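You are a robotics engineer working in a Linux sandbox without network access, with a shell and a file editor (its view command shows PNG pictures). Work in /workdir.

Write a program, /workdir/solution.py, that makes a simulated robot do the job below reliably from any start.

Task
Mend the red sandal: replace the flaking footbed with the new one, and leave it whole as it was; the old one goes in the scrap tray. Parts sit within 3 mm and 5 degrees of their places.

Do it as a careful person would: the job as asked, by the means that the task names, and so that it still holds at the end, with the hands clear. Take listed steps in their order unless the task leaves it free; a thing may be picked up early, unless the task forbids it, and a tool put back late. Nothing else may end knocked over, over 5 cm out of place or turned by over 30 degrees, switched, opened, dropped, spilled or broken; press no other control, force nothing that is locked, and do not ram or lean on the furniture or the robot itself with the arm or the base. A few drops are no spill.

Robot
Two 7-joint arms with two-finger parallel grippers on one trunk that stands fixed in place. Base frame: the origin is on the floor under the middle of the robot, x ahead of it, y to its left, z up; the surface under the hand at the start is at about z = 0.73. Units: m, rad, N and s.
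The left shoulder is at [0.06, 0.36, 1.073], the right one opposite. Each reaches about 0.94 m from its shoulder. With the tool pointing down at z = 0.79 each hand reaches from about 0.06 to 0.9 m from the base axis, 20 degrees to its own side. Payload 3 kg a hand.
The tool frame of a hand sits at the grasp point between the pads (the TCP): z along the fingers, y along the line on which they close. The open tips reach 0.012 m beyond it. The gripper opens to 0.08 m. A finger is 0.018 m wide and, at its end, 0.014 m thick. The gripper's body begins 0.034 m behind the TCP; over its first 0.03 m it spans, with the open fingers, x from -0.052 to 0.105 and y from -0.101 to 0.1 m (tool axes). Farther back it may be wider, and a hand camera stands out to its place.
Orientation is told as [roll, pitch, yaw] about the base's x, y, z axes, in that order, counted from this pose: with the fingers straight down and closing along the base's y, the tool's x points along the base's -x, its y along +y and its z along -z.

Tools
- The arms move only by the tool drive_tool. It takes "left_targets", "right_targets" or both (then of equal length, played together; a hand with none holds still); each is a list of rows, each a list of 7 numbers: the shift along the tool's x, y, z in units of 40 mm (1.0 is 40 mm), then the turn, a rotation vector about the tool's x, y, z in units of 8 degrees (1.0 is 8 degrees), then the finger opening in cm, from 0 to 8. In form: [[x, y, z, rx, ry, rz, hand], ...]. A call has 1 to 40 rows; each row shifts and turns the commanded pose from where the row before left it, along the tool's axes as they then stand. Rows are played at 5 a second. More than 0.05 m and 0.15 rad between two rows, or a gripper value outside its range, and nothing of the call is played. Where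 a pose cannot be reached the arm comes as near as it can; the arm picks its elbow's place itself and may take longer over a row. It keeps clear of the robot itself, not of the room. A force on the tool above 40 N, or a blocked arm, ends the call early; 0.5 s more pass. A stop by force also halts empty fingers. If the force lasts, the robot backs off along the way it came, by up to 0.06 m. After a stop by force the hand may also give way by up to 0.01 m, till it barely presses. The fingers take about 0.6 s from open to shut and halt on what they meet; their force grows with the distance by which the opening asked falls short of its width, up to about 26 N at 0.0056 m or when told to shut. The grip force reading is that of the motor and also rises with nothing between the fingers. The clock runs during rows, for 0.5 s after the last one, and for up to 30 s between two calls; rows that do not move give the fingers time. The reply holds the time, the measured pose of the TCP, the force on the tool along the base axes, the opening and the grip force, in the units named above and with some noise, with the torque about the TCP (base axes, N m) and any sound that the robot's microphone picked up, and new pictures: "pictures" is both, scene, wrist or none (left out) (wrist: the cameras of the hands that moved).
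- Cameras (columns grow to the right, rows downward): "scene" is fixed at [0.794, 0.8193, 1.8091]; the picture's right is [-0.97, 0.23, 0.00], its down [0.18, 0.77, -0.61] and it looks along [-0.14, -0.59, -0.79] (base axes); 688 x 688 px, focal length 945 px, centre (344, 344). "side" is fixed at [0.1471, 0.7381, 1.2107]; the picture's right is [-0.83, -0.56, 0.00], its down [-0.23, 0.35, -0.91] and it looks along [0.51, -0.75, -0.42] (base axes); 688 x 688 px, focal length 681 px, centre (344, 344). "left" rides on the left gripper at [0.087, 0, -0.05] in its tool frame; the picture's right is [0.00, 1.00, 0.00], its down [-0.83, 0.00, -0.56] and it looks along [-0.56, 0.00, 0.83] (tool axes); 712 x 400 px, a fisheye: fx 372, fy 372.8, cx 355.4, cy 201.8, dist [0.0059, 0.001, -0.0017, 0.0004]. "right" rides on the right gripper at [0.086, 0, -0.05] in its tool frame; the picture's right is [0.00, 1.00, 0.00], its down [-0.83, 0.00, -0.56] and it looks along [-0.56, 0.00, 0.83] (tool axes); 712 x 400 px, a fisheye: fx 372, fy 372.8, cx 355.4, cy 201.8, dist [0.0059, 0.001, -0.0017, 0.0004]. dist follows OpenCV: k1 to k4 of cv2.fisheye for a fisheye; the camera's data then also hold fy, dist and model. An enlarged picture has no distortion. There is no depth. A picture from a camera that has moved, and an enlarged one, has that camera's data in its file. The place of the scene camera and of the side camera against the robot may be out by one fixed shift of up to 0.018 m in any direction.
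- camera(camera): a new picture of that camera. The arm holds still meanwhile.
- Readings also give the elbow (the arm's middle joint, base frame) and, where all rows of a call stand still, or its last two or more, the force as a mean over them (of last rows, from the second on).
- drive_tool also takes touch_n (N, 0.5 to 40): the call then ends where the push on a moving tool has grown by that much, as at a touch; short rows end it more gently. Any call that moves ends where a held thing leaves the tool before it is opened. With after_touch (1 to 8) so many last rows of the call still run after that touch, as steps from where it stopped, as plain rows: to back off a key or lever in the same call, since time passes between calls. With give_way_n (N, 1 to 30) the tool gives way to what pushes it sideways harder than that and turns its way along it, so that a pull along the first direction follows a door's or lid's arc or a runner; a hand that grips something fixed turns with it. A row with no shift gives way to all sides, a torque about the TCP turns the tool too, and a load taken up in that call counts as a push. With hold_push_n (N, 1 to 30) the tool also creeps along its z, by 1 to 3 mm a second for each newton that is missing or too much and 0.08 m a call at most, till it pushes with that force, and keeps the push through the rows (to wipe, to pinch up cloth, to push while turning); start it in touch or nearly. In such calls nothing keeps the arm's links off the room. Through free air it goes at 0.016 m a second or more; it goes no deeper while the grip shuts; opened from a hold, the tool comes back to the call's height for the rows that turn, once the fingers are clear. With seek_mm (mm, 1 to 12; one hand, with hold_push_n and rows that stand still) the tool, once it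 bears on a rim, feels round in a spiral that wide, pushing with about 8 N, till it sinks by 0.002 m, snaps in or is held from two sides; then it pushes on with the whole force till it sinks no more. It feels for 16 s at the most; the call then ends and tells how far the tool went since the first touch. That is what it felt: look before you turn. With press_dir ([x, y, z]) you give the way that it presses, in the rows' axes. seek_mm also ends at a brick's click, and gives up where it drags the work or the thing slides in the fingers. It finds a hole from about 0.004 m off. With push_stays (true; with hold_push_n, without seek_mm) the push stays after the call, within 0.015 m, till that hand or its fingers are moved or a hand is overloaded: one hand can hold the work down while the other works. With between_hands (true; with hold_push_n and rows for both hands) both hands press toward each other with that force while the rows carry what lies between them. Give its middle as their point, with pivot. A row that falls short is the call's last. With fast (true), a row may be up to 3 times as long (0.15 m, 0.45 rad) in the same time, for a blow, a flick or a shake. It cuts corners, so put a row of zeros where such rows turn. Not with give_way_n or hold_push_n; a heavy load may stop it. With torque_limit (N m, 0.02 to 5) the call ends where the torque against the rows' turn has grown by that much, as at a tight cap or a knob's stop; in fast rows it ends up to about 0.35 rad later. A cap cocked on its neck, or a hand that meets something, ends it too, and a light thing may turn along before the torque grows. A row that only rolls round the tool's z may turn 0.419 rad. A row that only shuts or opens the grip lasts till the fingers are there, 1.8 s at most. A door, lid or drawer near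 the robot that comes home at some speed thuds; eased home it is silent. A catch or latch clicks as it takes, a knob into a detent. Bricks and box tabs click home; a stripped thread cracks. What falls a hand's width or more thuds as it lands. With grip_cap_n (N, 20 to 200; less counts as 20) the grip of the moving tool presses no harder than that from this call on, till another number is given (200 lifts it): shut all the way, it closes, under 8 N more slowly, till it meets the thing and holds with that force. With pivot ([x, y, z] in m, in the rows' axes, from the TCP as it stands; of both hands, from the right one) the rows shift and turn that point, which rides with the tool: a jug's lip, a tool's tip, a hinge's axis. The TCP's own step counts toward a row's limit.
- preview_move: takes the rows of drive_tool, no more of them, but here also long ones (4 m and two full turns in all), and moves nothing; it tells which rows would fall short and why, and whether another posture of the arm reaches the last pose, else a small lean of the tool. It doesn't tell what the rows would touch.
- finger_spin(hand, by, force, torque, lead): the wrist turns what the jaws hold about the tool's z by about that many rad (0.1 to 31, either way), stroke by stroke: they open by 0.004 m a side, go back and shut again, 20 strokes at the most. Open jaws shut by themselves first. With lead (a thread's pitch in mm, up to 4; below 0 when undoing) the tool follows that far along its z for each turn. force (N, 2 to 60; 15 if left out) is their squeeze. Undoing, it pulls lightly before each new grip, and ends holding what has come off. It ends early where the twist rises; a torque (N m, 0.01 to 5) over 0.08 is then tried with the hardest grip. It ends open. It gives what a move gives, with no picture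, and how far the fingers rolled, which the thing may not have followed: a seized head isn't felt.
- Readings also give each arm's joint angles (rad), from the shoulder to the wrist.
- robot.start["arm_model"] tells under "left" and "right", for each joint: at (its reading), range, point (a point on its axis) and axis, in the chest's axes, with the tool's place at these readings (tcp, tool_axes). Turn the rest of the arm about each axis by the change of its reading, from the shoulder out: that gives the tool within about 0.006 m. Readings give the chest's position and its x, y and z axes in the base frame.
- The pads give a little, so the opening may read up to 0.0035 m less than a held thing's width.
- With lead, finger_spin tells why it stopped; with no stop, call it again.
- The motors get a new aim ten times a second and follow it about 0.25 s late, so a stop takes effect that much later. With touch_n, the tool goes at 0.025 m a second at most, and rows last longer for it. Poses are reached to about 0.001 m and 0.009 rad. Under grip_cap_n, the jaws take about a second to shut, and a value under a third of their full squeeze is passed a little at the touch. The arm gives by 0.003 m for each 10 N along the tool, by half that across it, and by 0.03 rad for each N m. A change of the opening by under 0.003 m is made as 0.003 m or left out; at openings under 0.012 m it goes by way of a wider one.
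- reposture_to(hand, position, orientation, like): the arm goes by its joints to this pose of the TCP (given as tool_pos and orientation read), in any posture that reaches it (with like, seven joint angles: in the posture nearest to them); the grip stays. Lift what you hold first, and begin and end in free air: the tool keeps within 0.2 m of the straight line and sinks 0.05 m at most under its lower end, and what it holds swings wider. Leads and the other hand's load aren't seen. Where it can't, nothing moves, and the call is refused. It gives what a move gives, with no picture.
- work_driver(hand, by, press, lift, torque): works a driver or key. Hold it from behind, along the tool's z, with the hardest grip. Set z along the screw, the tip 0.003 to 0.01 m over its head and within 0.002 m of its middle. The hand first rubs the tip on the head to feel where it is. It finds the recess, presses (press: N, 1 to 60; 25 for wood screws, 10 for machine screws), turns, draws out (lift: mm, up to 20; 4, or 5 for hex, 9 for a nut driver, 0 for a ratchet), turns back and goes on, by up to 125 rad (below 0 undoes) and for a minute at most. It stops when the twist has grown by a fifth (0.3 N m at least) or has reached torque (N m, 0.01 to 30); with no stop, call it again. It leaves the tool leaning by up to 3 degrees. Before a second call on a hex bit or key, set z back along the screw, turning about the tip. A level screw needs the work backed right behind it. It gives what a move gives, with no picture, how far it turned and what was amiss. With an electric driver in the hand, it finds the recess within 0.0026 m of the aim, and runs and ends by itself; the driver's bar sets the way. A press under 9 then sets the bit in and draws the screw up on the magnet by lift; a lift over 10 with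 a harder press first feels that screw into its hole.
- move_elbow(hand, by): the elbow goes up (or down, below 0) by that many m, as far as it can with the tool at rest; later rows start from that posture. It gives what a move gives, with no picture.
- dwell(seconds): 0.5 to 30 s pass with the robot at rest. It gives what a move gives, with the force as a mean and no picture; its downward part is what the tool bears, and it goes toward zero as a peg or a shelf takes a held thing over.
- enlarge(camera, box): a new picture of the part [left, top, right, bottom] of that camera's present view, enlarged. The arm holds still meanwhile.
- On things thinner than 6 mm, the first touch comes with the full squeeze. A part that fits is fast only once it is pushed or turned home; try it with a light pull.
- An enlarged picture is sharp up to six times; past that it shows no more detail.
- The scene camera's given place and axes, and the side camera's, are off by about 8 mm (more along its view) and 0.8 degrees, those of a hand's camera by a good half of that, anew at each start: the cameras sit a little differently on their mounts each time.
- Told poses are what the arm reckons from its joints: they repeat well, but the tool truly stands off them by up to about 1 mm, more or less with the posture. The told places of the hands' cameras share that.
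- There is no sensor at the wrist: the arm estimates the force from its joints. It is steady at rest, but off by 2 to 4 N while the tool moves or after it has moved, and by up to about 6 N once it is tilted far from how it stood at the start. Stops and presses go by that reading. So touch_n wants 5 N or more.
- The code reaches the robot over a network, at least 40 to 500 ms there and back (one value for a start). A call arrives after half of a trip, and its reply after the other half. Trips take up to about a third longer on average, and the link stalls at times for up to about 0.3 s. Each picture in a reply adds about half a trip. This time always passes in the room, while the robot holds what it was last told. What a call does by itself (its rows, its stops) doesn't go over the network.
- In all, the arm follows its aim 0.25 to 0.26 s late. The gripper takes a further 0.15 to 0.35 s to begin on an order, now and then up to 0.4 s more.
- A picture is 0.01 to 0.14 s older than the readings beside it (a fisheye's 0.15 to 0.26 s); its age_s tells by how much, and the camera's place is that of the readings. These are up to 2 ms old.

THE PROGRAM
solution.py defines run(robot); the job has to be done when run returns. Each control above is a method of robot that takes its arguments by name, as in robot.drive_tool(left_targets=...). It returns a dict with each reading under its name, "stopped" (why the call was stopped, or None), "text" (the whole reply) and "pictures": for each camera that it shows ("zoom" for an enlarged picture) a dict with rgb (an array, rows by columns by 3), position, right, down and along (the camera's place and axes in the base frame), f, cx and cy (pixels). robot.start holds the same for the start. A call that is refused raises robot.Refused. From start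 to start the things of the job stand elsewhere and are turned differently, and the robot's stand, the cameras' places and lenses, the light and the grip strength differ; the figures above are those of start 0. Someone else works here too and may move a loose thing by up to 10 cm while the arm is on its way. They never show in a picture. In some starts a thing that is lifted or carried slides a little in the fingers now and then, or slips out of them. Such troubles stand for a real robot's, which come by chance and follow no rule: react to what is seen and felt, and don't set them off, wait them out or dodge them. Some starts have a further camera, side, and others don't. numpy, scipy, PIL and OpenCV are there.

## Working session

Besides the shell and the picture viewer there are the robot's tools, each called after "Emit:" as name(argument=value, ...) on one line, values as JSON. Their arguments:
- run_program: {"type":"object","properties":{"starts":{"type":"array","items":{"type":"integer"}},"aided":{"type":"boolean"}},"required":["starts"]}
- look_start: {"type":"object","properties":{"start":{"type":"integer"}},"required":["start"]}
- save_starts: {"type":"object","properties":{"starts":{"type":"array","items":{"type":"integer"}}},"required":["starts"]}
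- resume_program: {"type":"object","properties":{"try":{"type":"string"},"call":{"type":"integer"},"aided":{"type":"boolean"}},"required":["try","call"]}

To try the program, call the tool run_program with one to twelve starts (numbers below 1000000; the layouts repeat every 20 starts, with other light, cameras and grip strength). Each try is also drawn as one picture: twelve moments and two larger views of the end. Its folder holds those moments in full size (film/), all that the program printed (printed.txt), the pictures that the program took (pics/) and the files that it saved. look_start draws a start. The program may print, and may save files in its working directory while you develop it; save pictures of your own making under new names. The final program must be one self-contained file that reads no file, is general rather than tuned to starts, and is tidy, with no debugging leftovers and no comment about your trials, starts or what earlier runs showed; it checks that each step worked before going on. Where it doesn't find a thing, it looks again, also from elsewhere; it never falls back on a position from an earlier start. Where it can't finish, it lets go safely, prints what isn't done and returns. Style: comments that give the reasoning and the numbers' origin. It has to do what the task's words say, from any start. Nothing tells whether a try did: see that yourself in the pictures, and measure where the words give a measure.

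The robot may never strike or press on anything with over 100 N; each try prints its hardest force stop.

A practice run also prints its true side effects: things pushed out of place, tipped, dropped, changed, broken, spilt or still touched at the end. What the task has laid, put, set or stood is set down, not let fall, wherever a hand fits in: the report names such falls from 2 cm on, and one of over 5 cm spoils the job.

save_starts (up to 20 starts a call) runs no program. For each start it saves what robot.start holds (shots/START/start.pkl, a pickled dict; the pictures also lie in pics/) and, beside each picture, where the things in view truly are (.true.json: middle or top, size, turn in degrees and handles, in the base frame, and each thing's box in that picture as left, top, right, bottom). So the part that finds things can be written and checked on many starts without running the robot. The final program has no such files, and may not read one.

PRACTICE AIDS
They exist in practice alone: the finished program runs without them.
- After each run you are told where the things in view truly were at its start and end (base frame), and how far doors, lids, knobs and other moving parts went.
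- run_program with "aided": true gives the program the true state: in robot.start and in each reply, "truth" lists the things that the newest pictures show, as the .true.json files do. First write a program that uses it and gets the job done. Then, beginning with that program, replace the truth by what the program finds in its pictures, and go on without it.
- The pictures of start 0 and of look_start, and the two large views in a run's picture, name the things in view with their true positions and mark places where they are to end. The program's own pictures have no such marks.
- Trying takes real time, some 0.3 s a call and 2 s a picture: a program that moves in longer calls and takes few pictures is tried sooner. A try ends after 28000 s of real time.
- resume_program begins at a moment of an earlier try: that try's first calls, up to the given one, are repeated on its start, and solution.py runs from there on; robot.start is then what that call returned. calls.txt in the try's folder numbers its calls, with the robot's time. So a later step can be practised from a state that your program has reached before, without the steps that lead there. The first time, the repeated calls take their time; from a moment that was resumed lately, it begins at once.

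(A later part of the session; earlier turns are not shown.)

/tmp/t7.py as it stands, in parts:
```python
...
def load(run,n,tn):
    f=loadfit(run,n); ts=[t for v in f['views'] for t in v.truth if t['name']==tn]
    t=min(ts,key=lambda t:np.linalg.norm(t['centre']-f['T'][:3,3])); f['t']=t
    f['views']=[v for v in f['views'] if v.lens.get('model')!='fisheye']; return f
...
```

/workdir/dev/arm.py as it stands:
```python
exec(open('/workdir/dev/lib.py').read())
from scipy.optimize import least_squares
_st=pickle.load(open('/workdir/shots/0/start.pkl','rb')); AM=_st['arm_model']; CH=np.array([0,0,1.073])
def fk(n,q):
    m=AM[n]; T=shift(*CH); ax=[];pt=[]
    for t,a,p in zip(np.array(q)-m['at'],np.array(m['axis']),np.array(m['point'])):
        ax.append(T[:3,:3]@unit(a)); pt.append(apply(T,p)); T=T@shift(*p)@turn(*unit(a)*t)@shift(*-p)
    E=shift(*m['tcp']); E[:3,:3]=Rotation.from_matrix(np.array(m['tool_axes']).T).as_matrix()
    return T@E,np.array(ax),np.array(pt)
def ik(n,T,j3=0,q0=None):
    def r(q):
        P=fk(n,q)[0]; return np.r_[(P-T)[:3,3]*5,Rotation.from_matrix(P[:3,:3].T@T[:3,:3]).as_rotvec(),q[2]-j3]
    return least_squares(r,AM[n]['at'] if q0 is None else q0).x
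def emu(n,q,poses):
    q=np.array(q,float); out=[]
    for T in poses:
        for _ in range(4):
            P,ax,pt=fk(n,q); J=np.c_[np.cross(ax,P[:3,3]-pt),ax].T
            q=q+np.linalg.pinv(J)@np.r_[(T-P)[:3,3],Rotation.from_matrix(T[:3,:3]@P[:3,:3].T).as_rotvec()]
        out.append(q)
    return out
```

```bash
cd /workdir; for k in 3 12 9; do echo "=== $k"; cat runs/028_start$k/printed.txt | tail -25; done; cat dev/spy.py
```

```text
=== 3
Setback: induced slip.
Setback: the right front cap did not come up.
Setback: induced slip.
Setback: induced slip.
Setback: the right hand fell short.
Setback: the right hand fell short.
Setback: the right hand fell short.
Setback: the right hand fell short.
Setback: the right hand fell short.
Not done: put on the heel pad, put on the toe strap, put on the ankle strap, put on the right front cap, put on the right rear cap, put on the left front cap, put on the left rear cap, put back the sandal
=== 12
Setback: induced slip.
Setback: the right front cap is not where it was.
Setback: the right front cap cannot be stood up.
Setback: the right front cap cannot be stood up.
Setback: induced slip.
Setback: the fingers missed the heel pad.
Setback: no grip on the heel pad serves.
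Setback: induced slip.
Setback: the right hand fell short.
Setback: the right hand fell short.
Setback: the right hand fell short.
Setback: the right hand fell short.
Setback: the right hand fell short.
Not done: put on the ankle strap, put on the right front cap, put on the right rear cap, put on the left front cap, put on the left rear cap, put back the sandal
=== 9
Setback: induced slip.
Setback: induced slip.
Setback: induced slip.
Setback: the right hand finds no clear way.
Setback: there is nowhere to put the left rear cap.
Setback: there is nowhere to put the left rear cap.
Setback: there is nowhere to put the left rear cap.
Setback: there is nowhere to put the left rear cap.
Not done: put on the left rear cap, put back the sandal

# ======== development only ========
import pickle, os, time as _time, sys as _sys
_S = dict(n=0, truth=[], log=open('spy.txt', 'w'), job=None, calls=0, t0=_time.time(), last={})
def _log(*a):
    print('[%d %.0fs]' % (_S['calls'], _S['job'].left.readings['clock'] if _S['job'] else 0), *a, file=_S['log'], flush=True)
class _Robot:
    def __init__(s, r): s.r = r; s.start = r.start; s.Refused = r.Refused; s.note(r.start)
    def note(s, rep):
        tr = [t for t in rep.get('truth') or [] if 'centre' in t]
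        if tr: _S['truth'] = tr
        if 'right_elbow' in rep: _S['elb'] = [min(_S.get('elb', [0, 0])[0], rep['right_elbow'][1]), max(_S.get('elb', [0, 0])[1], rep['left_elbow'][1])]
        for t in tr:
            if t['name'] in ('scrap tray', 'leaflet', 'red sandal sole'):
                o = _S['last'].get(t['name']); _S['last'][t['name']] = t['centre']
                if o and np.linalg.norm(np.subtract(o, t['centre'])) > (0.0015 if t['name'] != 'red sandal sole' else 0.006): _log('   ## moved', t['name'], o, t['centre'])
    def __getattr__(s, k):
        def f(**kw):
            t = _time.time(); rep = getattr(s.r, k)(**kw); q = _S.setdefault('T', {}).setdefault(k, [0, 0]); q[0] += 1; q[1] += _time.time() - t; _S['calls'] += 1; s.note(rep)
            if k == 'drive_tool':
                ex = [l[:260] for l in rep['text'].split('\n') if not l.startswith(('left_', 'right_', 'chest', 'clock', 'stops so', 'left joints', 'right joints'))]
                if ex: _log('   ', ex)
            if k == 'reposture_to': _log('    reposture', kw['hand'], rep[kw['hand'] + '_joint angles'][2], rep[kw['hand'] + '_elbow'], rep['stopped'] or '')
            if rep.get('right_elbow', [0, 0])[1] < -0.385 and k == 'drive_tool': _log('    ELBOW', rep['right_elbow'], rep['right_tool_pos'], rep['right_joint angles'][2])
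            if k == 'preview_move' and 'every row' not in rep['text']: _log('    preview:', rep['text'][:150].replace('\n', ' '))
            return rep
        return f
_NAMES = {'the sandal': 'red sandal sole', 'the scrap tray': 'scrap tray', 'the old footbed': 'flaking footbed', 'the new footbed': 'new footbed', 'the heel pad': 'heel pad', 'the toe strap': 'toe strap', 'the ankle strap': 'ankle strap'}
def _name(mesh):
    sc = _S['job'].scene
    for t in sc.parts + [sc.tray]:
        if t.mesh is mesh: return _NAMES.get(t.name, 'brass cap')
    return 'red sandal sole'
_CEN = {'red sandal sole': 17, 'scrap tray': 15, 'flaking footbed': 2.5, 'new footbed': 2.5, 'heel pad': 7.5, 'toe strap': 20.5, 'ankle strap': 32, 'brass cap': 6}
def _err(name, T):
    c = apply(T, [0, 0, _CEN[name] * MM]); ts = [t for t in _S['truth'] if t['name'] == name]
    if not ts: return 'no truth'
    t = min(ts, key=lambda t: np.linalg.norm(c - t['centre']))
    return 'err %s yaw %.0f/%.0f tilt %.0f/%.0f' % (np.round((c - t['centre']) * 1000, 1), heading(T) / DEG, t['yaw'], lean(T) / DEG, t['tilt'])
_fit = fit
def fit(mesh, pose, views, spread, frame=None, others=(), **kw):
    T, sup = _fit(mesh, pose, views, spread, frame, others, **kw); name = _name(mesh); _S['n'] += 1
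    d = inv(frame if frame is not None else shift(*pose[:3, 3]))
    rv = Rotation.from_matrix((d @ T @ inv(pose) @ inv(d))[:3, :3]).as_rotvec() / DEG
    by = _sys._getframe(1); by = by.f_back if by.f_code.co_name == 'fit_tightest' else by; by = by.f_back if by.f_code.co_name.startswith('<') else by; by = by.f_code.co_name
    _log('  fit %d %s %s sup %.2f moved %s %s %s' % (_S['n'], by, name, sup, np.round(((d @ T)[:3, 3] - (d @ pose)[:3, 3]) * 1000, 1), np.round(rv, 1), _err(name, T)))
    ids = []
    for v in views:
        if not hasattr(v, 'id'):
            v.id = _S['v'] = _S.get('v', 0) + 1
            pickle.dump(dict(lens=v.lens, place=v.tool[:3, 3], gap=v.gap, truth=_S['truth']), open('view%d.pkl' % v.id, 'wb'))
        ids.append((v.id, v.camera.mount, v.camera.tint))
    sc = _S['job'].scene
    def key(m):
        for i, t in enumerate(sc.parts + [sc.tray]):
            if t.mesh is m: return i
        for parts, a in sc._assemblies.items():
            if a is m: return tuple(sc.parts.index(p) for p in parts)
    pickle.dump(dict(mesh=key(mesh), pose=pose, views=ids, spread=spread, frame=frame, others=[(key(m), P) for m, P in others], T=T, sup=sup, name=name, by=by), open('fit%d.pkl' % _S['n'], 'wb'))
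    return T, sup
_cal = calibrate
def calibrate(views, mesh=None, pose=None):
    r = _cal(views, mesh, pose)
    _log('  calibrate %d views' % len(views), _err('red sandal sole', r) if mesh else '', [np.round((c.mount - MOUNT)[:3, 3] * 1000, 1) for c in {v.camera for v in views}])
    return r
def _wrap(cls, k, post=None):
    f = getattr(cls, k)
    def g(self, *a, **kw):
        d = [getattr(x, 'name', None) for x in a]
        if cls is Job: _log(k, [x for x in d if x], 'real %.0f' % (_time.time() - _S['t0']))
        try: r = f(self, *a, **kw)
        except Setback as e:
            _log('  !!', k, e); _log('     gaps', [round(h.gap * 1000, 1) for h in _S['job'].hands], [np.round(h.pose[:3, 3], 3) for h in _S['job'].hands]); raise
        if post: post(self, a, r)
        return r
    g.__name__ = k; setattr(cls, k, g)
for _k in ('get_bearings', 'set_aside', 'scrap', 'put_on', 'slide', 'recover', 'unload', 'regrip', 'make_way'):
    if hasattr(Job, _k): _wrap(Job, _k)
_wrap(Hand, 'press', lambda h, a, r: _log('  press', h.name, 'F %.1f' % r, np.round(h.pose[:3, 3], 4)))
_wrap(Hand, 'creep', lambda h, a, r: _log('  creep', h.name, 'stopped' if r else '', 'at', np.round(h.pose[:3, 3], 3), np.round(h.angles(h.pose) / DEG), 'off', np.round((h.pose - a[0])[:3, 3] * 1000, 1), 'F %.1f' % h.bearing))
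_wrap(Hand, 'set_fingers', lambda h, a, r: a[0] or _log('  shut', h.name, 'gap %.1f' % (h.gap * 1000), 'gf', h.readings[h.name + '_gripper_force']))
_wrap(Hand, 'settle', lambda h, a, r: a[1] < 0.0005 and _log('  settle off', np.round((h.pose - a[0])[:3, 3] * 1000, 1), '%.2f deg' % (angle(h.pose, a[0]) / DEG)))
_det = Job.detect
def _d(self, thing, *a, **kw):
    T, sup = _det(self, thing, *a, **kw); _log('  DETECT', thing.name, 'sup %.2f' % sup, np.round(T[:3, 3], 3), _err(_name(thing.mesh), T)); return T, sup
Job.detect = _d
_isc = Job.is_clear
def _c(self, pose, cloud, opening, margin=1.5 * MM):
    if margin == 0: _log('  clearance %.1f' % (1000 * clearance(hand_boxes(opening), pose, cloud)))
    return _isc(self, pose, cloud, opening, margin)
Job.is_clear = _c
_init = Job.__init__
def _i(self, robot): _init(self, robot); _S['job'] = self
Job.__init__ = _i
_run = run
def run(robot):
    r = _Robot(robot); _run(r)
    for c in ('scene', 'left', 'right'): r.camera(camera=c)
    _log('end real %.0f cpu %.0f' % (_time.time() - _S['t0'], _time.process_time()), {k: (v[0], round(v[1])) for k, v in _S['T'].items()}, 'elbows', _S['elb'])
_cho = Job.choose
def _ch(self, part, *a, **kw):
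    try: r = _cho(self, part, *a, **kw)
    except Cramped:
        sc = self.scene; _S['cr'] = _S.get('cr', 0) + 1
        if _S['cr'] < 60: pickle.dump(dict(poses=[t.pose for t in sc.parts + [sc.tray, sc.sandal]], seated=[sc.parts.index(p) for p in sc.seated], part=part.name, height=sc.height), open('cramped%d.pkl' % _S['cr'], 'wb'))
        raise
    if _sys._getframe(2).f_code.co_name == 'regrip': _log('  regrip by', r[0].name, np.round(r[0].angles(part.pose @ r[1]) / DEG), '->', np.round(r[0].angles(r[2] @ r[1]) / DEG), np.round(r[2][:3, 3], 3))
    return r
Job.choose = _ch
_wrap(Job, 'find', lambda j, a, r: _log('  FOUND', a[0].name, np.round(a[0].pose[:3, 3], 3), _err(_name(a[0].mesh), a[0].pose)))
_wrap(Job, 'pop_off', lambda j, a, r: _log('  pop_off', a[0].sounds, 'hand F %.1f holder F %.1f' % (a[0].bearing, a[1].bearing)))
```

```bash
cd /workdir; grep -n 'at its end' runs/028_start3/spy.txt | head -5 | cut -c1-400; grep -n 'at its end' runs/028_start12/spy.txt | head -5 | cut -c1-400; grep -c 'at its end' runs/02[78]*/spy.txt
```

```text
1093:[691 1256s]     ['right hand out of reach, approached as far as the arm can: row 5 (row 5: joint 5, 6 at its end (1 is at the shoulder); short by 0.008 m and 0.052 rad)']
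1094:[692 1258s]     preview: right hand would fall short: row 1, 2 (row 1: joint 5, 6 at its end (1 is at the shoulder); short by 0.023 m and 0.506 rad; another posture of the arm
1095:[693 1258s]     preview: right hand would fall short: row 1, 2, 3 (row 1: joint 5, 6 at its end (1 is at the shoulder); short by 0.023 m and 0.855 rad; another posture of the 
1096:[694 1258s]     ['right hand out of reach, approached as far as the arm can: row 1 (row 1: joint 5, 6 at its end (1 is at the shoulder); short by 0.022 m and 0.087 rad)']
1106:[695 1260s]     ['right hand out of reach, approached as far as the arm can: row 1 (row 1: joint 5, 6 at its end (1 is at the shoulder); short by 0.022 m and 0.087 rad)']
1054:[570 899s]     preview: right hand would fall short: row 3, 4 (row 3: joint 4 at its end (1 is at the shoulder); short by 0.063 m and 0.0 rad; another posture of the arm reac
1055:[571 899s]     preview: right hand would fall short: row 4, 5 (row 4: joint 4 at its end (1 is at the shoulder); short by 0.063 m and 0.0 rad; another posture of the arm reac
1056:[572 899s]     preview: right hand would fall short: row 2, 3 (row 2: joint 4 at its end (1 is at the shoulder); short by 0.063 m and 0.0 rad; another posture of the arm reac
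1057:[573 899s]     preview: right hand would fall short: row 2, 3 (row 2: joint 4 at its end (1 is at the shoulder); short by 0.063 m and 0.0 rad; another posture of the arm reac
1058:[574 899s]     preview: right hand would fall short: row 3, 4 (row 3: joint 4 at its end (1 is at the shoulder); short by 0.063 m and 0.0 rad; another posture of the arm reac
runs/028_start0/spy.txt:0
runs/028_start11/spy.txt:0
runs/028_start12/spy.txt:29
runs/028_start14/spy.txt:0
runs/028_start2/spy.txt:0
runs/028_start3/spy.txt:26
runs/028_start5/spy.txt:0
runs/028_start7/spy.txt:0
runs/028_start8/spy.txt:0
runs/028_start9/spy.txt:0
```

```bash
cd /workdir; sed -n 1060,1125p runs/028_start3/spy.txt | grep -v 'fit.*detect' | cut -c1-420; grep -n '^ *69[01]\b' runs/028_start3/calls.txt | cut -c1-300
```

```text
[660 1199s]   DETECT the heel pad sup 0.44 [ 0.361 -0.157  0.749] err [-0.5 -0.6  0.7] yaw -6/85 tilt 90/90
[660 1199s]   FOUND the heel pad [ 0.361 -0.157  0.748] err [-0.5 -0.6 -0.1] yaw -6/85 tilt 90/90
[660 1199s] make_way ['the heel pad'] real 1875
[660 1199s] regrip ['the heel pad'] real 1875
[661 1199s]   regrip by right [ 0. 45. -6.] -> [  0. -25.  -6.] [ 0.367 -0.15   0.745]
[664 1218s]   fit 842 track heel pad sup 0.44 moved [ 0.5 -0.  -0.9] [ 0.   0.1 -0. ] err [ 0.  -0.6 -1. ] yaw -6/85 tilt 90/90
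[666 1225s]   creep right  at [ 0.377 -0.158  0.755] [-0. 45. -6.] off [-0.3  0.4 -0.5] F 0.3
[667 1227s]   shut right gap 32.9 gf 39.6
[671 1232s]   fit 843 see_hold heel pad sup 0.38 moved [-1.4  0.3  0. ] [-0.1 -0.  -0. ] err [ 1.5 -0.9  0.2] yaw -6/30 tilt 20/20
[671 1232s]   fit 844 see_hold heel pad sup 0.42 moved [-3.1  0.3  1.3] [-0.1  0.5  0. ] err [ 3.6 -1.1 -0.2] yaw -6/30 tilt 21/20
[672 1236s]   creep right  at [ 0.365 -0.149  0.75 ] [  0. -25.  -6.] off [ 0.9  0.6 -0.8] F 1.6
[676 1239s] find ['the heel pad'] real 1899
[679 1242s]     reposture right -0.972 [0.0481, -0.201, 1.3582] 
[680 1243s]     reposture right -0.972 [0.0479, -0.1999, 1.358] 
[681 1244s]     reposture right -0.972 [0.0479, -0.1999, 1.358] 
[682 1245s]     reposture right -0.326 [0.109, -0.2029, 1.355] 
[683 1247s]     reposture right -0.26 [0.1141, -0.206, 1.3561] 
[684 1248s]     reposture right -0.211 [0.1171, -0.2081, 1.356] 
[685 1250s]     reposture right -0.148 [0.122, -0.2112, 1.3567] 
[686 1251s]     reposture right -0.342 [0.1078, -0.202, 1.355] 
[687 1252s]     reposture right -0.286 [0.112, -0.2051, 1.3549] 
[688 1253s]     reposture right -0.225 [0.1158, -0.2069, 1.3561] 
[689 1254s]     reposture right -0.176 [0.12, -0.21, 1.3569] 
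[690 1255s]     reposture right -0.126 [0.1229, -0.2121, 1.3569] 
[691 1256s]     ['right hand out of reach, approached as far as the arm can: row 5 (row 5: joint 5, 6 at its end (1 is at the shoulder); short by 0.008 m and 0.052 rad)']
[692 1258s]     preview: right hand would fall short: row 1, 2 (row 1: joint 5, 6 at its end (1 is at the shoulder); short by 0.023 m and 0.506 rad; another posture of the arm
[693 1258s]     preview: right hand would fall short: row 1, 2, 3 (row 1: joint 5, 6 at its end (1 is at the shoulder); short by 0.023 m and 0.855 rad; another posture of the 
[694 1258s]     ['right hand out of reach, approached as far as the arm can: row 1 (row 1: joint 5, 6 at its end (1 is at the shoulder); short by 0.022 m and 0.087 rad)']
[694 1260s]   !! find the right hand fell short
[694 1260s]      gaps [76.6, 49.9] [array([0.57 , 0.34 , 1.009]), array([ 0.349, -0.15 ,  0.883])]
[694 1260s]   !! regrip the right hand fell short
[694 1260s]      gaps [76.6, 49.9] [array([0.57 , 0.34 , 1.009]), array([ 0.349, -0.15 ,  0.883])]
[694 1260s]   !! make_way the right hand fell short
[694 1260s]      gaps [76.6, 49.9] [array([0.57 , 0.34 , 1.009]), array([ 0.349, -0.15 ,  0.883])]
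[694 1260s]   !! recover the right hand fell short
[694 1260s]      gaps [76.6, 49.9] [array([0.57 , 0.34 , 1.009]), array([ 0.349, -0.15 ,  0.883])]
[694 1260s] recover ['the heel pad'] real 1908
[695 1260s]     ['right hand out of reach, approached as far as the arm can: row 1 (row 1: joint 5, 6 at its end (1 is at the shoulder); short by 0.022 m and 0.087 rad)']
[695 1261s] find ['the heel pad'] real 1908
[696 1261s]     preview: right hand would fall short: row 1 (row 1: joint 5, 6 at its end (1 is at the shoulder); short by 0.051 m and 0.593 rad; another posture of the arm re
[697 1261s]     preview: right hand would fall short: row 1, 2 (row 1: joint 5, 6 at its end (1 is at the shoulder); short by 0.009 m and 0.157 rad; another posture of the arm
[698 1261s]     preview: right hand would fall short: row 1, 2, 3 (row 1: joint 5, 6 at its end (1 is at the shoulder); short by 0.014 m and 0.506 rad; another posture of the 
[699 1261s]     ['right hand out of reach, approached as far as the arm can: row 1 (row 1: joint 5, 6 at its end (1 is at the shoulder); short by 0.022 m and 0.087 rad)']
[699 1263s]   !! find the right hand fell short
[699 1263s]      gaps [76.6, 49.9] [array([0.57 , 0.34 , 1.009]), array([ 0.356, -0.158,  0.887])]
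[699 1263s]   !! recover the right hand fell short
[699 1263s]      gaps [76.6, 49.9] [array([0.57 , 0.34 , 1.009]), array([ 0.356, -0.158,  0.887])]
[699 1263s] recover ['the heel pad'] real 1910
[700 1263s]     ['right hand out of reach, approached as far as the arm can: row 1 (row 1: joint 5, 6 at its end (1 is at the shoulder); short by 0.022 m and 0.087 rad)']
[700 1264s] find ['the heel pad'] real 1910
[701 1264s]     preview: right hand would fall short: row 1 (row 1: joint 5, 6 at its end (1 is at the shoulder); short by 0.05 m and 0.663 rad; another posture of the arm rea
[702 1264s]     preview: right hand would fall short: row 1, 2 (row 1: joint 5, 6 at its end (1 is at the shoulder); short by 0.009 m and 0.157 rad; another posture of the arm
[703 1264s]     preview: right hand would fall short: row 1, 2, 3 (row 1: joint 5, 6 at its end (1 is at the shoulder); short by 0.013 m and 0.489 rad; another posture of the 
[704 1264s]     ['right hand out of reach, approached as far as the arm can: row 1 (row 1: joint 5, 6 at its end (1 is at the shoulder); short by 0.021 m and 0.087 rad)']
[704 1266s]   !! find the right hand fell short
[704 1266s]      gaps [76.6, 49.9] [array([0.57 , 0.34 , 1.009]), array([ 0.362, -0.164,  0.892])]
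[704 1266s]   !! recover the right hand fell short
690:690 1256.4 s reposture_to
691:691 1258.2 s drive_tool
```

```bash
cd /workdir; grep -n 'joint 5, 6' runs/028_start12/spy.txt | head -2 | cut -c1-100; n=$(grep -n 'joint 5, 6' runs/028_start12/spy.txt | head -1 | cut -d: -f1); sed -n $((n-40)),$((n+20))p runs/028_start12/spy.txt | grep -v 'fit.*detect' | cut -c1-330; python3 -c "
import pickle,glob
s=pickle.load(open(glob.glob('shots/*/start.pkl')[0],'rb'))
print(s['arm_model']['right'])"
```

```text
1233:[678 1096s]     ['right hand out of reach, approached as far as the arm can: row 2 (row 2: join
1238:[680 1097s]     ['right hand out of reach, approached as far as the arm can: row 1 (row 1: join
[666 1064s]   DETECT the ankle strap sup 0.54 [ 0.369 -0.02   0.749] err [-1.1 -0.5  2.5] yaw 2/-4 tilt 25/25
[666 1064s]   FOUND the ankle strap [ 0.369 -0.02   0.747] err [-1.1 -0.5  0.7] yaw 2/-4 tilt 25/25
[666 1064s] put_on ['the ankle strap'] real 1704
[669 1080s]     reposture right -0.072 [0.1179, -0.263, 1.3791] 
[670 1081s]   fit 912 track ankle strap sup 0.60 moved [-0.1  0.1 -0.1] [-0.  -0.1  0.2] err [-1.2 -0.5  0.6] yaw 2/-4 tilt 25/25
[672 1087s]   creep right  at [ 0.348 -0.041  0.804] [ 20. -16.  -3.] off [-0.1  0.   0.2] F -1.6
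[673 1088s]   shut right gap 64.3 gf 38.9
[676 1093s]     reposture right 0.672 [0.2331, -0.2501, 1.3269] 
[677 1094s]     reposture right 0.478 [0.2201, -0.238, 1.33] 
[678 1096s]     ['right hand out of reach, approached as far as the arm can: row 2 (row 2: joint 5, 6 at its end (1 is at the shoulder); short by 0.008 m and 0.052 rad)']
[678 1096s]   !! put_on the right hand fell short
[678 1096s]      gaps [53.1, 64.3] [array([0.57, 0.34, 1.01]), array([ 0.398, -0.009,  0.843])]
[678 1096s] recover ['the ankle strap'] real 1720
[679 1097s]   shut right gap 64.3 gf 40.0
[680 1097s]     ['right hand out of reach, approached as far as the arm can: row 1 (row 1: joint 5, 6 at its end (1 is at the shoulder); short by 0.017 m and 0.07 rad)']
[680 1098s] unload ['right'] real 1721
[683 1100s]   fit 913 see_hold ankle strap sup 0.65 moved [-0.   0.2 -0. ] [-0.2 -0.3  0.1] err [-0.5 -0.3  0.6] yaw -2/-2 tilt 1/0
[683 1100s]   fit 914 see_hold ankle strap sup 0.65 moved [-0.   0.2 -0. ] [-0.2 -0.3  0.1] err [-0.5 -0.3  0.6] yaw -2/-2 tilt 1/0
[684 1103s]   creep right  at [ 0.306 -0.044  0.796] [-0. -0. -1.] off [-0.1  0.3  0.3] F -1.5
[686 1104s]     ['right hand out of reach, approached as far as the arm can: row 4 (row 4: joint 5, 6 at its end (1 is at the shoulder); short by 0.016 m and 0.017 rad)']
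[686 1105s]   !! unload the right hand fell short
[686 1105s]      gaps [53.1, 80.0] [array([0.57, 0.34, 1.01]), array([ 0.306, -0.046,  0.836])]
[686 1105s]   !! recover the right hand fell short
[686 1105s]      gaps [53.1, 80.0] [array([0.57, 0.34, 1.01]), array([ 0.306, -0.046,  0.836])]
[686 1105s] recover ['the ankle strap'] real 1727
[687 1105s]     ['right hand out of reach, approached as far as the arm can: row 1 (row 1: joint 5, 6 at its end (1 is at the shoulder); short by 0.008 m and 0.0 rad)']
[688 1106s]     ['right hand out of reach, approached as far as the arm can: row 1 (row 1: joint 5, 6 at its end (1 is at the shoulder); short by 0.026 m and 0.105 rad)']
[688 1107s] find ['the ankle strap'] real 1728
[689 1107s]     preview: right hand would fall short: row 1 (row 1: joint 5, 6 at its end (1 is at the shoulder); short by 0.112 m and 0.785 rad; another posture of the arm re
[690 1107s]     preview: right hand would fall short: row 1 (row 1: joint 5, 6 at its end (1 is at the shoulder); short by 0.112 m and 0.803 rad; another posture of the arm re
{'at': [0.33545, 0.10088, 0.08988, 2.21709, -0.01292, 0.82519, 0.43337], 'range': [[-2.86234, 2.86234], [-1.72788, 1.72788], [-2.86234, 2.86234], [0.10472, 3.03687], [-2.86234, 2.86234], [-0.57596, 3.12414], [-3.64774, 2.07694]], 'point': [[0.06, -0.36, 0.0], [0.06, -0.36, 0.0], [0.09, -0.3495, 0.3144], [0.1648, -0.3156, 0.3061], [0.4718, -0.1747, 0.1058], [0.4718, -0.1747, 0.1058], [0.5516, -0.1378, -0.0013]], 'axis': [[0.0, 0.0, 1.0], [-0.3292, 0.9443, 0.0], [0.0951, 0.0331, 0.9949], [-0.4123, 0.911, 0.009], [0.6661, 0.3082, -0.6792], [-0.4202, 0.9074, -0.0004], [-0.0009, -0.0008, -1.0]], 'slides': [False, False, False, False, False, False, False], 'tcp': [0.5515, -0.1379, -0.1013], 'tool_axes': [[-1.0, -0.0002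, 0.0009], [-0.0002, 1.0, -0.0008], [-0.0009, -0.0008, -1.0]]}
```

```bash
cd /workdir; n=$(grep -n 'finds no clear' runs/028_start9/spy.txt | head -1 | cut -d: -f1); sed -n $((n-75)),$((n+14))p runs/028_start9/spy.txt | grep -v 'fit.*detect\|reposture' | cut -c1-230
```

```text
[694 1178s]   DETECT the left rear cap sup 0.51 [0.461 0.172 0.737] err [-0.1 -0.1  0.3] yaw -80/10 tilt 90/90
[706 1202s]   DETECT the left rear cap sup 0.55 [0.461 0.172 0.737] err [-0.1 -0.3  0.4] yaw -80/10 tilt 90/90
[706 1202s]   FOUND the left rear cap [0.461 0.172 0.737] err [-0.1 -0.3  0.4] yaw -80/10 tilt 90/90
[706 1202s] make_way ['the left rear cap'] real 1882
[706 1202s] regrip ['the left rear cap'] real 1882
[708 1218s]   regrip by right [  0. -25. 100.] -> [ -0.  45. 100.] [0.46  0.167 0.745]
[712 1224s]   fit 855 track brass cap sup 0.68 moved [-0.6  0.8  0.4] [-0. -0. -0.] err [-0.7  0.5  0.8] yaw -80/10 tilt 90/90
[714 1230s]   creep right  at [0.462 0.162 0.748] [  0. -25. 100.] off [0.1 0.7 0.2] F 0.5
[715 1232s]   shut right gap 12.6 gf 27.4
[716 1235s]   !! regrip the right hand finds no clear way
[716 1235s]      gaps [28.9, 12.6] [array([0.57, 0.34, 1.01]), array([0.462, 0.162, 0.765])]
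[716 1235s]   !! make_way the right hand finds no clear way
[716 1235s]      gaps [28.9, 12.6] [array([0.57, 0.34, 1.01]), array([0.462, 0.162, 0.765])]
[716 1235s]   !! recover the right hand finds no clear way
[716 1235s]      gaps [28.9, 12.6] [array([0.57, 0.34, 1.01]), array([0.462, 0.162, 0.765])]
[716 1235s] recover ['the left rear cap'] real 1898
[717 1236s]   shut right gap 12.6 gf 28.3
[717 1236s] unload ['right'] real 1899
[717 1236s]   !! unload there is nowhere to put the left rear cap
[717 1236s]      gaps [28.9, 12.6] [array([0.57, 0.34, 1.01]), array([0.462, 0.162, 0.765])]
[717 1236s]   !! recover there is nowhere to put the left rear cap
[717 1236s]      gaps [28.9, 12.6] [array([0.57, 0.34, 1.01]), array([0.462, 0.162, 0.765])]
[717 1236s] recover ['the left rear cap'] real 1899
[718 1237s]   shut right gap 12.6 gf 27.7
```

```bash
cd /workdir; cat dev/mkfault.py; cat /tmp/plan2; cat dev/fault.py | head -80; cat dev/mock.py | head -90
```

```text
import pickle,sys
# plan: {start: [(verb, part, kind, arg, nth)]}
plan=eval(open(sys.argv[1]).read()); out={}
for s,fs in plan.items():
    st=pickle.load(open(f'/workdir/shots/{s}/start.pkl','rb')); out[tuple(round(v,3) for v in list(st['left_tool_pos'])+list(st['right_tool_pos']))]=fs
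open('/workdir/dev/fault.py','w').write('\n_PLAN = %r\n'%out+'''
_ins = Job.insist
def _in(self, action, thing):
    if 'plan' not in _S:
        st = self.left.robot.start; k = np.r_[st['left_tool_pos'], st['right_tool_pos']]
        _S['plan'] = list(_PLAN[min(_PLAN, key=lambda q: abs(k - q).max())]); _log('PLAN', _S['plan'])
    _S['step'] = (action.__name__, thing.name); _S['trav'] = 0
    for f in list(_S['plan']):
        if f[0] == action.__name__ and f[1] in thing.name and f[2] == 'move':
            sc = self.scene; t = [t for t in sc.parts + [sc.sandal, sc.tray] if f[3] in t.name][0]; dx, dy, a = f[4]
            sc.put(t, shift(dx, dy) @ t.pose @ turn(z=a * DEG)); _S['plan'].remove(f); _log('FAULT', f)
    return _ins(self, action, thing)
Job.insist = _in
_fol = Hand.follow
def _f(self, poses):
    if self.load and _sys._getframe(2).f_code.co_name == 'travel':
        _S['trav'] += 1
        for f in _S['plan']:
            if f[0] == _S['step'][0] and f[1] in _S['step'][1] and f[2] == 'drop' and _S['trav'] >= f[4]:
                _S['plan'].remove(f); goal = self.pose[:2, 3] + f[3] * (poses[-1] - self.pose)[:2, 3]
                k = int(np.argmin([np.linalg.norm(T[:2, 3] - goal) - 0.1 * T[2, 3] for T in poses]))
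                T = poses[k].copy(); T[:2, 3] = goal
                _fol(self, poses[:k] + self.path(poses[k - 1] if k else self.pose, T)); _log('FAULT', f, np.round((self.pose @ self.hold)[:3, 3], 3))
                self.set_fingers(self.load.opening); self.set_fingers(0); self.look()
                _log('   now', [(t['centre'], t['yaw'], t['tilt']) for t in _S['truth'] if t['name'] == _name(self.load.mesh)])
                raise Setback('induced slip')
    _fol(self, poses)
Hand.follow = _f
''')
{0:[('set_aside','left rear','drop',0.3,1),('set_aside','right front','drop',0.3,1),('put_on','right rear','drop',0.7,1)],
2:[('set_aside','left front','drop',0.25,1),('set_aside','pad','drop',0.3,1),('put_on','left rear','drop',0.8,1)],
3:[('set_aside','right rear','drop',0.2,1),('set_aside','pad','drop',0.4,1),('put_on','pad','drop',0.85,1)],
5:[('scrap','old','drop',0.6,1),('put_on','new','drop',0.8,2),('put_on','right front','drop',0.8,1)],
7:[('put_on','new','move','new',(0.05,0.06,10)),('put_on','pad','move','pad',(-0.02,0.02,0)),('put_on','toe','move','sandal',(0.02,0.02,5)),('put_on','left front','drop',0.75,1)],
8:[('set_aside','left front','drop',0.0,1),('set_aside','right rear','drop',0.2,1),('put_on','left rear','drop',1.0,1)],
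9:[('put_on','right rear','drop',0.8,1),('put_on','left front','drop',0.1,1),('put_on','left rear','drop',0.9,1)],
11:[('scrap','old','drop',0.35,1),('put_on','new','drop',0.15,1),('put_on','pad','drop',0.7,1)],
12:[('set_aside','right front','drop',0.15,1),('set_aside','toe','drop',0.3,1),('put_on','ankle','drop',0.5,1)],
14:[('set_aside','left rear','drop',0.2,1),('set_aside','pad','drop',0.2,1),('put_on','right rear','drop',0.9,1)]}

_PLAN = {(0.523, 0.328, 1.045, 0.544, -0.178, 0.982): [('set_aside', 'left rear', 'drop', 0.3, 1), ('set_aside', 'right front', 'drop', 0.3, 1), ('put_on', 'right rear', 'drop', 0.7, 1)], (0.47, 0.316, 1.012, 0.611, -0.214, 0.979): [('set_aside', 'left front', 'drop', 0.25, 1), ('set_aside', 'pad', 'drop', 0.3, 1), ('put_on', 'left rear', 'drop', 0.8, 1)], (0.521, 0.311, 1.061, 0.552, -0.138, 0.972): [('set_aside', 'right rear', 'drop', 0.2, 1), ('set_aside', 'pad', 'drop', 0.4, 1), ('put_on', 'pad', 'drop', 0.85, 1)], (0.558, 0.19, 1.067, 0.535, -0.265, 1.061): [('scrap', 'old', 'drop', 0.6, 1), ('put_on', 'new', 'drop', 0.8, 2), ('put_on', 'right front', 'drop', 0.8, 1)], (0.48, 0.068, 1.011, 0.474, -0.306, 1.093): [('put_on', 'new', 'move', 'new', (0.05, 0.06, 10)), ('put_on', 'pad', 'move', 'pad', (-0.02, 0.02, 0)), ('put_on', 'toe', 'move', 'sandal', (0.02, 0.02, 5)), ('put_on', 'left front', 'drop', 0.75, 1)], (0.462, 0.273, 0.999, 0.408, -0.042, 1.078): [('set_aside', 'left front', 'drop', 0.0, 1), ('set_aside', 'right rear', 'drop', 0.2, 1), ('put_on', 'left rear', 'drop', 1.0, 1)], (0.664, 0.203, 1.033, 0.582, -0.245, 1.065): [('put_on', 'right rear', 'drop', 0.8, 1), ('put_on', 'left front', 'drop', 0.1, 1), ('put_on', 'left rear', 'drop', 0.9, 1)], (0.652, 0.218, 1.064, 0.588, -0.365, 1.037): [('scrap', 'old', 'drop', 0.35, 1),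 ('put_on', 'new', 'drop', 0.15, 1), ('put_on', 'pad', 'drop', 0.7, 1)], (0.549, 0.205, 1.061, 0.567, -0.273, 1.015): [('set_aside', 'right front', 'drop', 0.15, 1), ('set_aside', 'toe', 'drop', 0.3, 1), ('put_on', 'ankle', 'drop', 0.5, 1)], (0.524, 0.233, 1.06, 0.576, -0.233, 1.044): [('set_aside', 'left rear', 'drop', 0.2, 1), ('set_aside', 'pad', 'drop', 0.2, 1), ('put_on', 'right rear', 'drop', 0.9, 1)]}

_ins = Job.insist
def _in(self, action, thing):
    if 'plan' not in _S:
        st = self.left.robot.start; k = np.r_[st['left_tool_pos'], st['right_tool_pos']]
        _S['plan'] = list(_PLAN[min(_PLAN, key=lambda q: abs(k - q).max())]); _log('PLAN', _S['plan'])
    _S['step'] = (action.__name__, thing.name); _S['trav'] = 0
    for f in list(_S['plan']):
        if f[0] == action.__name__ and f[1] in thing.name and f[2] == 'move':
            sc = self.scene; t = [t for t in sc.parts + [sc.sandal, sc.tray] if f[3] in t.name][0]; dx, dy, a = f[4]
            sc.put(t, shift(dx, dy) @ t.pose @ turn(z=a * DEG)); _S['plan'].remove(f); _log('FAULT', f)
    return _ins(self, action, thing)
Job.insist = _in
_fol = Hand.follow
def _f(self, poses):
    if self.load and _sys._getframe(2).f_code.co_name == 'travel':
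        _S['trav'] += 1
        for f in _S['plan']:
            if f[0] == _S['step'][0] and f[1] in _S['step'][1] and f[2] == 'drop' and _S['trav'] >= f[4]:
                _S['plan'].remove(f); goal = self.pose[:2, 3] + f[3] * (poses[-1] - self.pose)[:2, 3]
                k = int(np.argmin([np.linalg.norm(T[:2, 3] - goal) - 0.1 * T[2, 3] for T in poses]))
                T = poses[k].copy(); T[:2, 3] = goal
                _fol(self, poses[:k] + self.path(poses[k - 1] if k else self.pose, T)); _log('FAULT', f, np.round((self.pose @ self.hold)[:3, 3], 3))
                self.set_fingers(self.load.opening); self.set_fingers(0); self.look()
                _log('   now', [(t['centre'], t['yaw'], t['tilt']) for t in _S['truth'] if t['name'] == _name(self.load.mesh)])
                raise Setback('induced slip')
    _fol(self, poses)
Hand.follow = _f
# control-flow test with a perfect robot and no real pictures after the survey
exec(open('/workdir/dev/arm.py').read())
exec(compile(open('/workdir/src/f_job.py').read(),'f_job','exec'))
class Mock:
    class Refused(Exception): pass
    def __init__(s,k):
        s.start=pickle.load(open(f'/workdir/shots/{k}/start.pkl','rb')); s.rd=dict(s.start); s.n=0; s.elb=[]; s.dev=[]
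        s.q={n:np.array(s.rd[n+'_joint angles']) for n in ('left','right')}; s.T={n:Hand(s,s.rd,n).pose for n in s.q}
        s.pic=pickle.load(open(f'/workdir/runs/010_start{k}/survey.pkl','rb'))[0][1]; s.faults=[]
    def upd(s,n):
        T=s.T[n]; s.rd[n+'_tool_pos']=T[:3,3].tolist(); s.rd[n+'_orientation']=Rotation.from_matrix((T@DOWN)[:3,:3]).as_euler('xyz').tolist(); s.rd[n+'_joint angles']=s.q[n].tolist()
    def drive_tool(s,**kw):
        s.n+=1; n='left' if 'left_targets' in kw else 'right'; rows=kw[n+'_targets']; assert len(rows)<=40; s.rd['stopped']=None; s.rd['text']=''
        h=getattr(job,n); ps=[]
        for r in rows:
            assert np.linalg.norm(r[:3])*.04<=.05 and np.linalg.norm(r[3:6])*8*DEG<=.15 and 0<=r[6]<=8,r
            s.T[n]=s.T[n]@step(np.r_[np.array(r[:3])*.04,np.array(r[3:6])*8*DEG]); ps.append(s.T[n])
        qs=emu(n,s.q[n],ps[::-2][::-1]); s.q[n]=qs[-1]
        if n=='right': s.elb.append((min(fk(n,q)[2][3][1] for q in qs),np.round(s.T[n][:3,3],2).tolist()))
        if rows[-1][6]>0: s.rd[n+'_finger_gap']=rows[-1][6]/100
        elif s.rd[n+'_finger_gap']>0 and not h.load:
            fr=sys._getframe(2); s.rd[n+'_finger_gap']=fr.f_locals['part'].width if fr.f_code.co_name=='take_hold' else 0
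        s.rd['text']='heard: pop snap'; s.rd[n+'_ft_force']=[0,0,s.rd[n+'_ft_force'][2]+4]
        if s.n in s.faults: s.rd['stopped']='fault'; print('   fault at',s.n,sys._getframe(3).f_code.co_name,sys._getframe(4).f_code.co_name); s.rd[n+'_finger_gap']*=s.n%2
        s.upd(n); return dict(s.rd)
    def preview_move(s,**kw): return dict(text='every row is in reach')
    def reposture_to(s,hand,position,orientation,like):
        q0=s.q[hand]; s.q[hand]=q=ik(hand,s.T[hand],like[2],like); s.upd(hand); P,_,pt=fk(hand,(q+q0)/2)
        s.dev.append((round(distance(P,s.T[hand])*1000,1),round(abs(q-q0).max(),2),round(abs(q-like).max(),2),sys._getframe(2).f_code.co_name,sys._getframe(4).f_code.co_name))
        if hand=='right': s.elb.append((min(pt[3][1],fk(hand,q)[2][3][1]),'repost'))
        return dict(s.rd)
    def camera(s,camera):
        R=(s.T[camera]@MOUNT)[:3,:3]; return dict(pictures={camera:dict(s.pic,right=R[:,0],down=R[:,1],along=R[:,2])})
    def enlarge(s,camera,box): return dict(pictures=dict(zoom=s.camera(camera)['pictures'][camera]))
_fit,_cal,_det,_sv=fit,calibrate,Job.detect,Job.survey
def fit(mesh,pose,views,*a,**k): return _fit(mesh,pose,views,*a,**k) if getattr(views[0],'real',0) else (pose,0.6)
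def calibrate(views,mesh=None,pose=None): return _cal(views) if mesh is None else pose
def _d(self,thing,views,rests,heights,reach=np.inf):
    loose=self.home is not None and thing in self.scene.parts
    if getattr(views[0],'real',0): return _det(self,thing,views,rests,heights,reach)
    if loose and not self.scene.sits_right(thing) and thing.pose[2,3]>0.76:
        return shift(thing.pose[0,3]+0.02,0.16,self.scene.height)@thing.rests[int(thing in self.scene.caps)],0.6
    return thing.pose,0.6
Job.detect=_d
VERB=len(sys.argv)>2
def explained(*a): return 0
_pd=Job.put_down
def _p(self,hand,target):
    VERB and print('     put',hand.name,hand.load.name,np.round(target[:3,3],3),round(heading(target)/DEG),round(lean(target)/DEG)); return _pd(self,hand,target)
Job.put_down=_p
def _s(self):
    _sv(self); vs=[View(c,getattr(self,n).camera,T[:3,3],g) for n,c,T,g in pickle.load(open(f'/workdir/runs/010_start{K}/survey.pkl','rb'))]
    for v in vs: v.real=1
    return vs
Job.survey=_s
if __name__=='__main__':
    for K in map(int,sys.argv[1].split(',')):
        t=time.time(); r=Mock(K); r.faults=list(map(int,sys.argv[2].split(','))) if sys.argv[2:] else []; job=Job(r); job.mend()
        print(K,r.n,'drives %.0fs'%(time.time()-t),'tray y %.2f'%job.scene.tray.pose[1,3],[(round(e,3),p) for e,p in sorted(r.elb,key=lambda e:e[0])[:3]],len(r.dev),'reposts',sum(d[3]=='follow' for d in r.dev),sorted(r.dev)[-3:])
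```

```bash
cd /workdir; grep -H -i 'stopped\|force on' runs/028*/spy.txt | grep -v 'creep' | cut -c1-330 | head -20; ls runs/028_start2 | grep -v 'pkl' ; grep -h pop_off runs/028_start2/spy.txt runs/028_start7/spy.txt| cut -c1-200
```

```text
runs/028_start0/spy.txt:[743 1355s]     ["stopped in row 8 (right hand): the force on the tool changed by as much as was asked; the commanded pose now lies on the row's line, as far along as the tool got"]
runs/028_start11/spy.txt:[45 92s]     ['stopped in row 8 (right hand): the force on the tool passed its limit at 40 N (the readings are from after the stop); the commanded pose is now the measured one']
runs/028_start11/spy.txt:[45 97s]   !! slide the right hand was stopped (stopped in row 8 (right hand): the force on the tool passed its limit at 40 N (the readings are from after the stop); the commanded pose is now the measured one)
runs/028_start11/spy.txt:[481 821s]     ["stopped in row 8 (left hand): the force on the tool changed by as much as was asked; the commanded pose now lies on the row's line, as far along as the tool got"]
runs/028_start12/spy.txt:[321 515s]     ["stopped in row 7 (right hand): the force on the tool changed by as much as was asked; the commanded pose now lies on the row's line, as far along as the tool got"]
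runs/028_start12/spy.txt:[388 625s]     ["stopped in row 6 (left hand): the force on the tool changed by as much as was asked; the commanded pose now lies on the row's line, as far along as the tool got"]
runs/028_start12/spy.txt:[548 870s]     ['the right forearm leant on something, up to 24 N', 'stopped in row 2 (right hand): the arm was blocked (forearm on something outside); the commanded pose is now the measured one']
runs/028_start2/spy.txt:[70 142s]     ['heard: pop', 'stopped in row 2 (right hand): the force on the tool passed its limit at 40 N (the readings are from after the stop); the commanded pose is now the measured one']
runs/028_start2/spy.txt:[230 426s]     ['stopped in row 15 (right hand): the held thing left the tool; the commanded pose is now the measured one']
runs/028_start2/spy.txt:[230 430s]   !! set_aside the right hand was stopped (stopped in row 15 (right hand): the held thing left the tool; the commanded pose is now the measured one)
runs/028_start2/spy.txt:[426 793s]     ['stopped in row 8 (left hand): the held thing left the tool; the commanded pose is now the measured one']
runs/028_start2/spy.txt:[426 796s]   !! put_on the left hand was stopped (stopped in row 8 (left hand): the held thing left the tool; the commanded pose is now the measured one)
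runs/028_start2/spy.txt:[451 844s]     ["stopped in row 19 (left hand): the force on the tool changed by as much as was asked; the commanded pose now lies on the row's line, as far along as the tool got"]
runs/028_start2/spy.txt:[530 986s]     ["stopped in row 4 (left hand): the force on the tool changed by as much as was asked; the commanded pose now lies on the row's line, as far along as the tool got"]
runs/028_start2/spy.txt:[532 989s]     ["stopped in row 5 (left hand): the force on the tool changed by as much as was asked; the commanded pose now lies on the row's line, as far along as the tool got"]
runs/028_start3/spy.txt:[287 514s]     ['heard: pop', 'stopped in row 9 (left hand): the force on the tool passed its limit at 40 N (the readings are from after the stop); the commanded pose is now the measured one']
runs/028_start7/spy.txt:[73 127s]     ['heard: pop', 'stopped in row 2 (right hand): the force on the tool passed its limit at 40 N (the readings are from after the stop); the commanded pose is now the measured one']
runs/028_start8/spy.txt:[100 174s]     ['heard: pop', 'stopped in row 2 (right hand): the force on the tool passed its limit at 40 N (the readings are from after the stop); the commanded pose is now the measured one']
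runs/028_start9/spy.txt:[68 131s]     ['heard: pop', 'stopped in row 2 (right hand): the force on the tool passed its limit at 40 N (the readings are from after the stop); the commanded pose is now the measured one']
runs/028_start9/spy.txt:[96 175s]     ['heard: pop', 'stopped in row 2 (right hand): the force on the tool passed its limit at 40 N (the readings are from after the stop); the commanded pose is now the measured one']
calls.txt
film
film.png
pics
printed.txt
solution.py
spy.txt
[66 138s] pop_off ['left', 'right'] real 254
[70 143s]   pop_off heard: pop hand F 2.9 holder F 3.6
[98 188s] pop_off ['left', 'right'] real 377
[99 190s]   pop_off heard: pop hand F 0.6 holder F 13.1
[220 411s] pop_off ['right', 'left'] real 690
[224 416s]   pop_off heard: pop hand F 0.2 holder F 14.5
[297 553s] pop_off ['right', 'left'] real 906
[298 555s]   pop_off heard: pop hand F 0.7 holder F 14.2
[70 124s] pop_off ['left', 'right'] real 258
[73 128s]   pop_off heard: pop hand F 2.4 holder F 3.1
[104 168s] pop_off ['left', 'right'] real 359
[105 170s]   pop_off heard: pop hand F 2.0 holder F 8.9
[138 214s] pop_off ['right', 'left'] real 457
[140 218s]   pop_off heard: pop hand F 0.3 holder F 12.4
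[171 257s] pop_off ['right', 'left'] real 544
[173 259s]   pop_off heard: pop hand F -0.6 holder F 14.4
```

```bash
cd /workdir; n=$(grep -n 'forearm leant' runs/028_start12/spy.txt | head -1 | cut -d: -f1); sed -n $((n-45)),$((n+10))p runs/028_start12/spy.txt | grep -v 'fit.*detect' | cut -c1-250; grep -l 'leant' runs/*/spy.txt; grep -h 'end real' runs/028*/spy.txt | sed 's/.*elbows//'
```

```text
[511 818s]   DETECT the heel pad sup 0.49 [ 0.374 -0.058  0.733] err [-1.1 -0.7  3.2] yaw -1/-5 tilt 0/0
[511 818s]   fit 696 explained heel pad sup 0.60 moved [ 1.1 -0.  -0.5] [-0. -0. -0.] err [ 0.1 -0.8  2.7] yaw -1/-5 tilt 0/0
[511 818s]   fit 697 explained heel pad sup 0.68 moved [ 0.2  1.1 -0.8] [-0. -0. -0.] err [-0.9  0.3  2.3] yaw -1/-5 tilt 0/0
[511 818s]   fit 698 explained heel pad sup 0.64 moved [-0.6  0.  -1.1] [-0. -0. -0.] err [-1.6 -0.7  2.1] yaw -1/-5 tilt 0/0
[511 818s]   fit 699 explained heel pad sup 0.36 moved [1.  0.2 4.1] [-0. -0. -0.] err [-0.1 -0.5  7.3] yaw -1/-5 tilt 180/0
[511 818s]   fit 700 explained heel pad sup 0.35 moved [-0.   1.   3.7] [-0. -0. -0.] err [-1.1  0.2  6.8] yaw -1/-5 tilt 180/0
[511 818s]   fit 701 explained heel pad sup 0.35 moved [-0.5 -0.2  3.4] [-0. -0. -0.] err [-1.5 -0.9  6.6] yaw -1/-5 tilt 180/0
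[511 818s]   FOUND the heel pad [ 0.374 -0.058  0.731] err [-1.1 -0.7  1.3] yaw -1/-5 tilt 0/0
[511 818s] make_way ['the heel pad'] real 1237
[511 818s] regrip ['the heel pad'] real 1237
[512 818s]   regrip by right [ 0. 20. 29.] -> [ 0. 20. 29.] [ 0.325 -0.24   0.743]
[515 832s]   fit 702 track heel pad sup 0.69 moved [ 0.9  0.7 -0.1] [ 0. -0. -0.] err [-0.1 -0.1  1.2] yaw 29/-5 tilt 0/0
[517 838s]   creep right  at [ 0.378 -0.056  0.748] [ 0. 20. 30.] off [-0.1 -0.4 -0.5] F -0.3
[518 840s]   shut right gap 32.6 gf 39.0
[522 846s]   fit 703 see_hold heel pad sup 0.50 moved [ 1.3 -0.7  0. ] [1.  0.5 0.6] err [-0.7 -1.   0.9] yaw 29/-5 tilt 1/2
[522 846s]   fit 704 see_hold heel pad sup 0.49 moved [ 1.4 -0.7 -0. ] [1.  0.7 0.6] err [-0.8 -1.   1. ] yaw 29/-5 tilt 1/2
[523 848s]   creep right  at [ 0.329 -0.237  0.749] [ 1. 20. 30.] off [-0.7  0.3 -0.6] F -0.1
[527 851s] find ['the heel pad'] real 1274
[529 851s]     ELBOW [-0.022, -0.4059, 1.3859] [0.3049, -0.2263, 0.9316] -0.065
[533 854s]     ELBOW [-0.003, -0.4229, 1.3871] [0.311, -0.2597, 0.9318] -0.188
[537 858s]     ELBOW [-0.0009, -0.4249, 1.3869] [0.3169, -0.2583, 0.9315] -0.201
[538 860s]     ELBOW [-0.0008, -0.4271, 1.3869] [0.3197, -0.2581, 0.9314] -0.208
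[539 861s]     ELBOW [-0.0019, -0.434, 1.3849] [0.322, -0.2581, 0.9316] -0.236
[540 862s]     ELBOW [-0.0009, -0.436, 1.3849] [0.3244, -0.257, 0.9319] -0.248
[541 863s]     ELBOW [-0.0029, -0.4399, 1.3829] [0.3279, -0.2567, 0.9316] -0.265
[542 864s]     ELBOW [-0.0039, -0.443, 1.382] [0.3312, -0.2571, 0.9318] -0.283
[543 865s]     ELBOW [-0.0041, -0.4469, 1.381] [0.333, -0.2556, 0.9317] -0.297
[544 866s]     ELBOW [-0.0048, -0.4499, 1.3801] [0.3364, -0.2554, 0.9317] -0.319
[545 867s]     ELBOW [-0.0069, -0.4548, 1.3781] [0.3388, -0.2557, 0.9317] -0.347
[546 868s]     ELBOW [-0.0069, -0.4599, 1.377] [0.3422, -0.2548, 0.9318] -0.382
[547 869s]     ELBOW [-0.0059, -0.4611, 1.3771] [0.3435, -0.2534, 0.9321] -0.391
[548 870s]     ['the right forearm leant on something, up to 24 N', 'stopped in row 2 (right hand): the arm was blocked (forearm on something outside); the commanded pose is now the measured one']
[548 870s]     ELBOW [0.0041, -0.4599, 1.3791] [0.3438, -0.2427, 0.9322] -0.4
runs/014_start28/spy.txt
runs/018_start33/spy.txt
runs/025_start3/spy.txt
runs/028_start12/spy.txt
 [-0.365, 0.3769]
 [-0.3621, 0.362]
 [-0.4611, 0.3609]
 [-0.363, 0.3611]
 [-0.3651, 0.3601]
 [-0.387, 0.3591]
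 [-0.3611, 0.3611]
 [-0.3728, 0.3861]
 [-0.3621, 0.3612]
 [-0.364, 0.3601]
```

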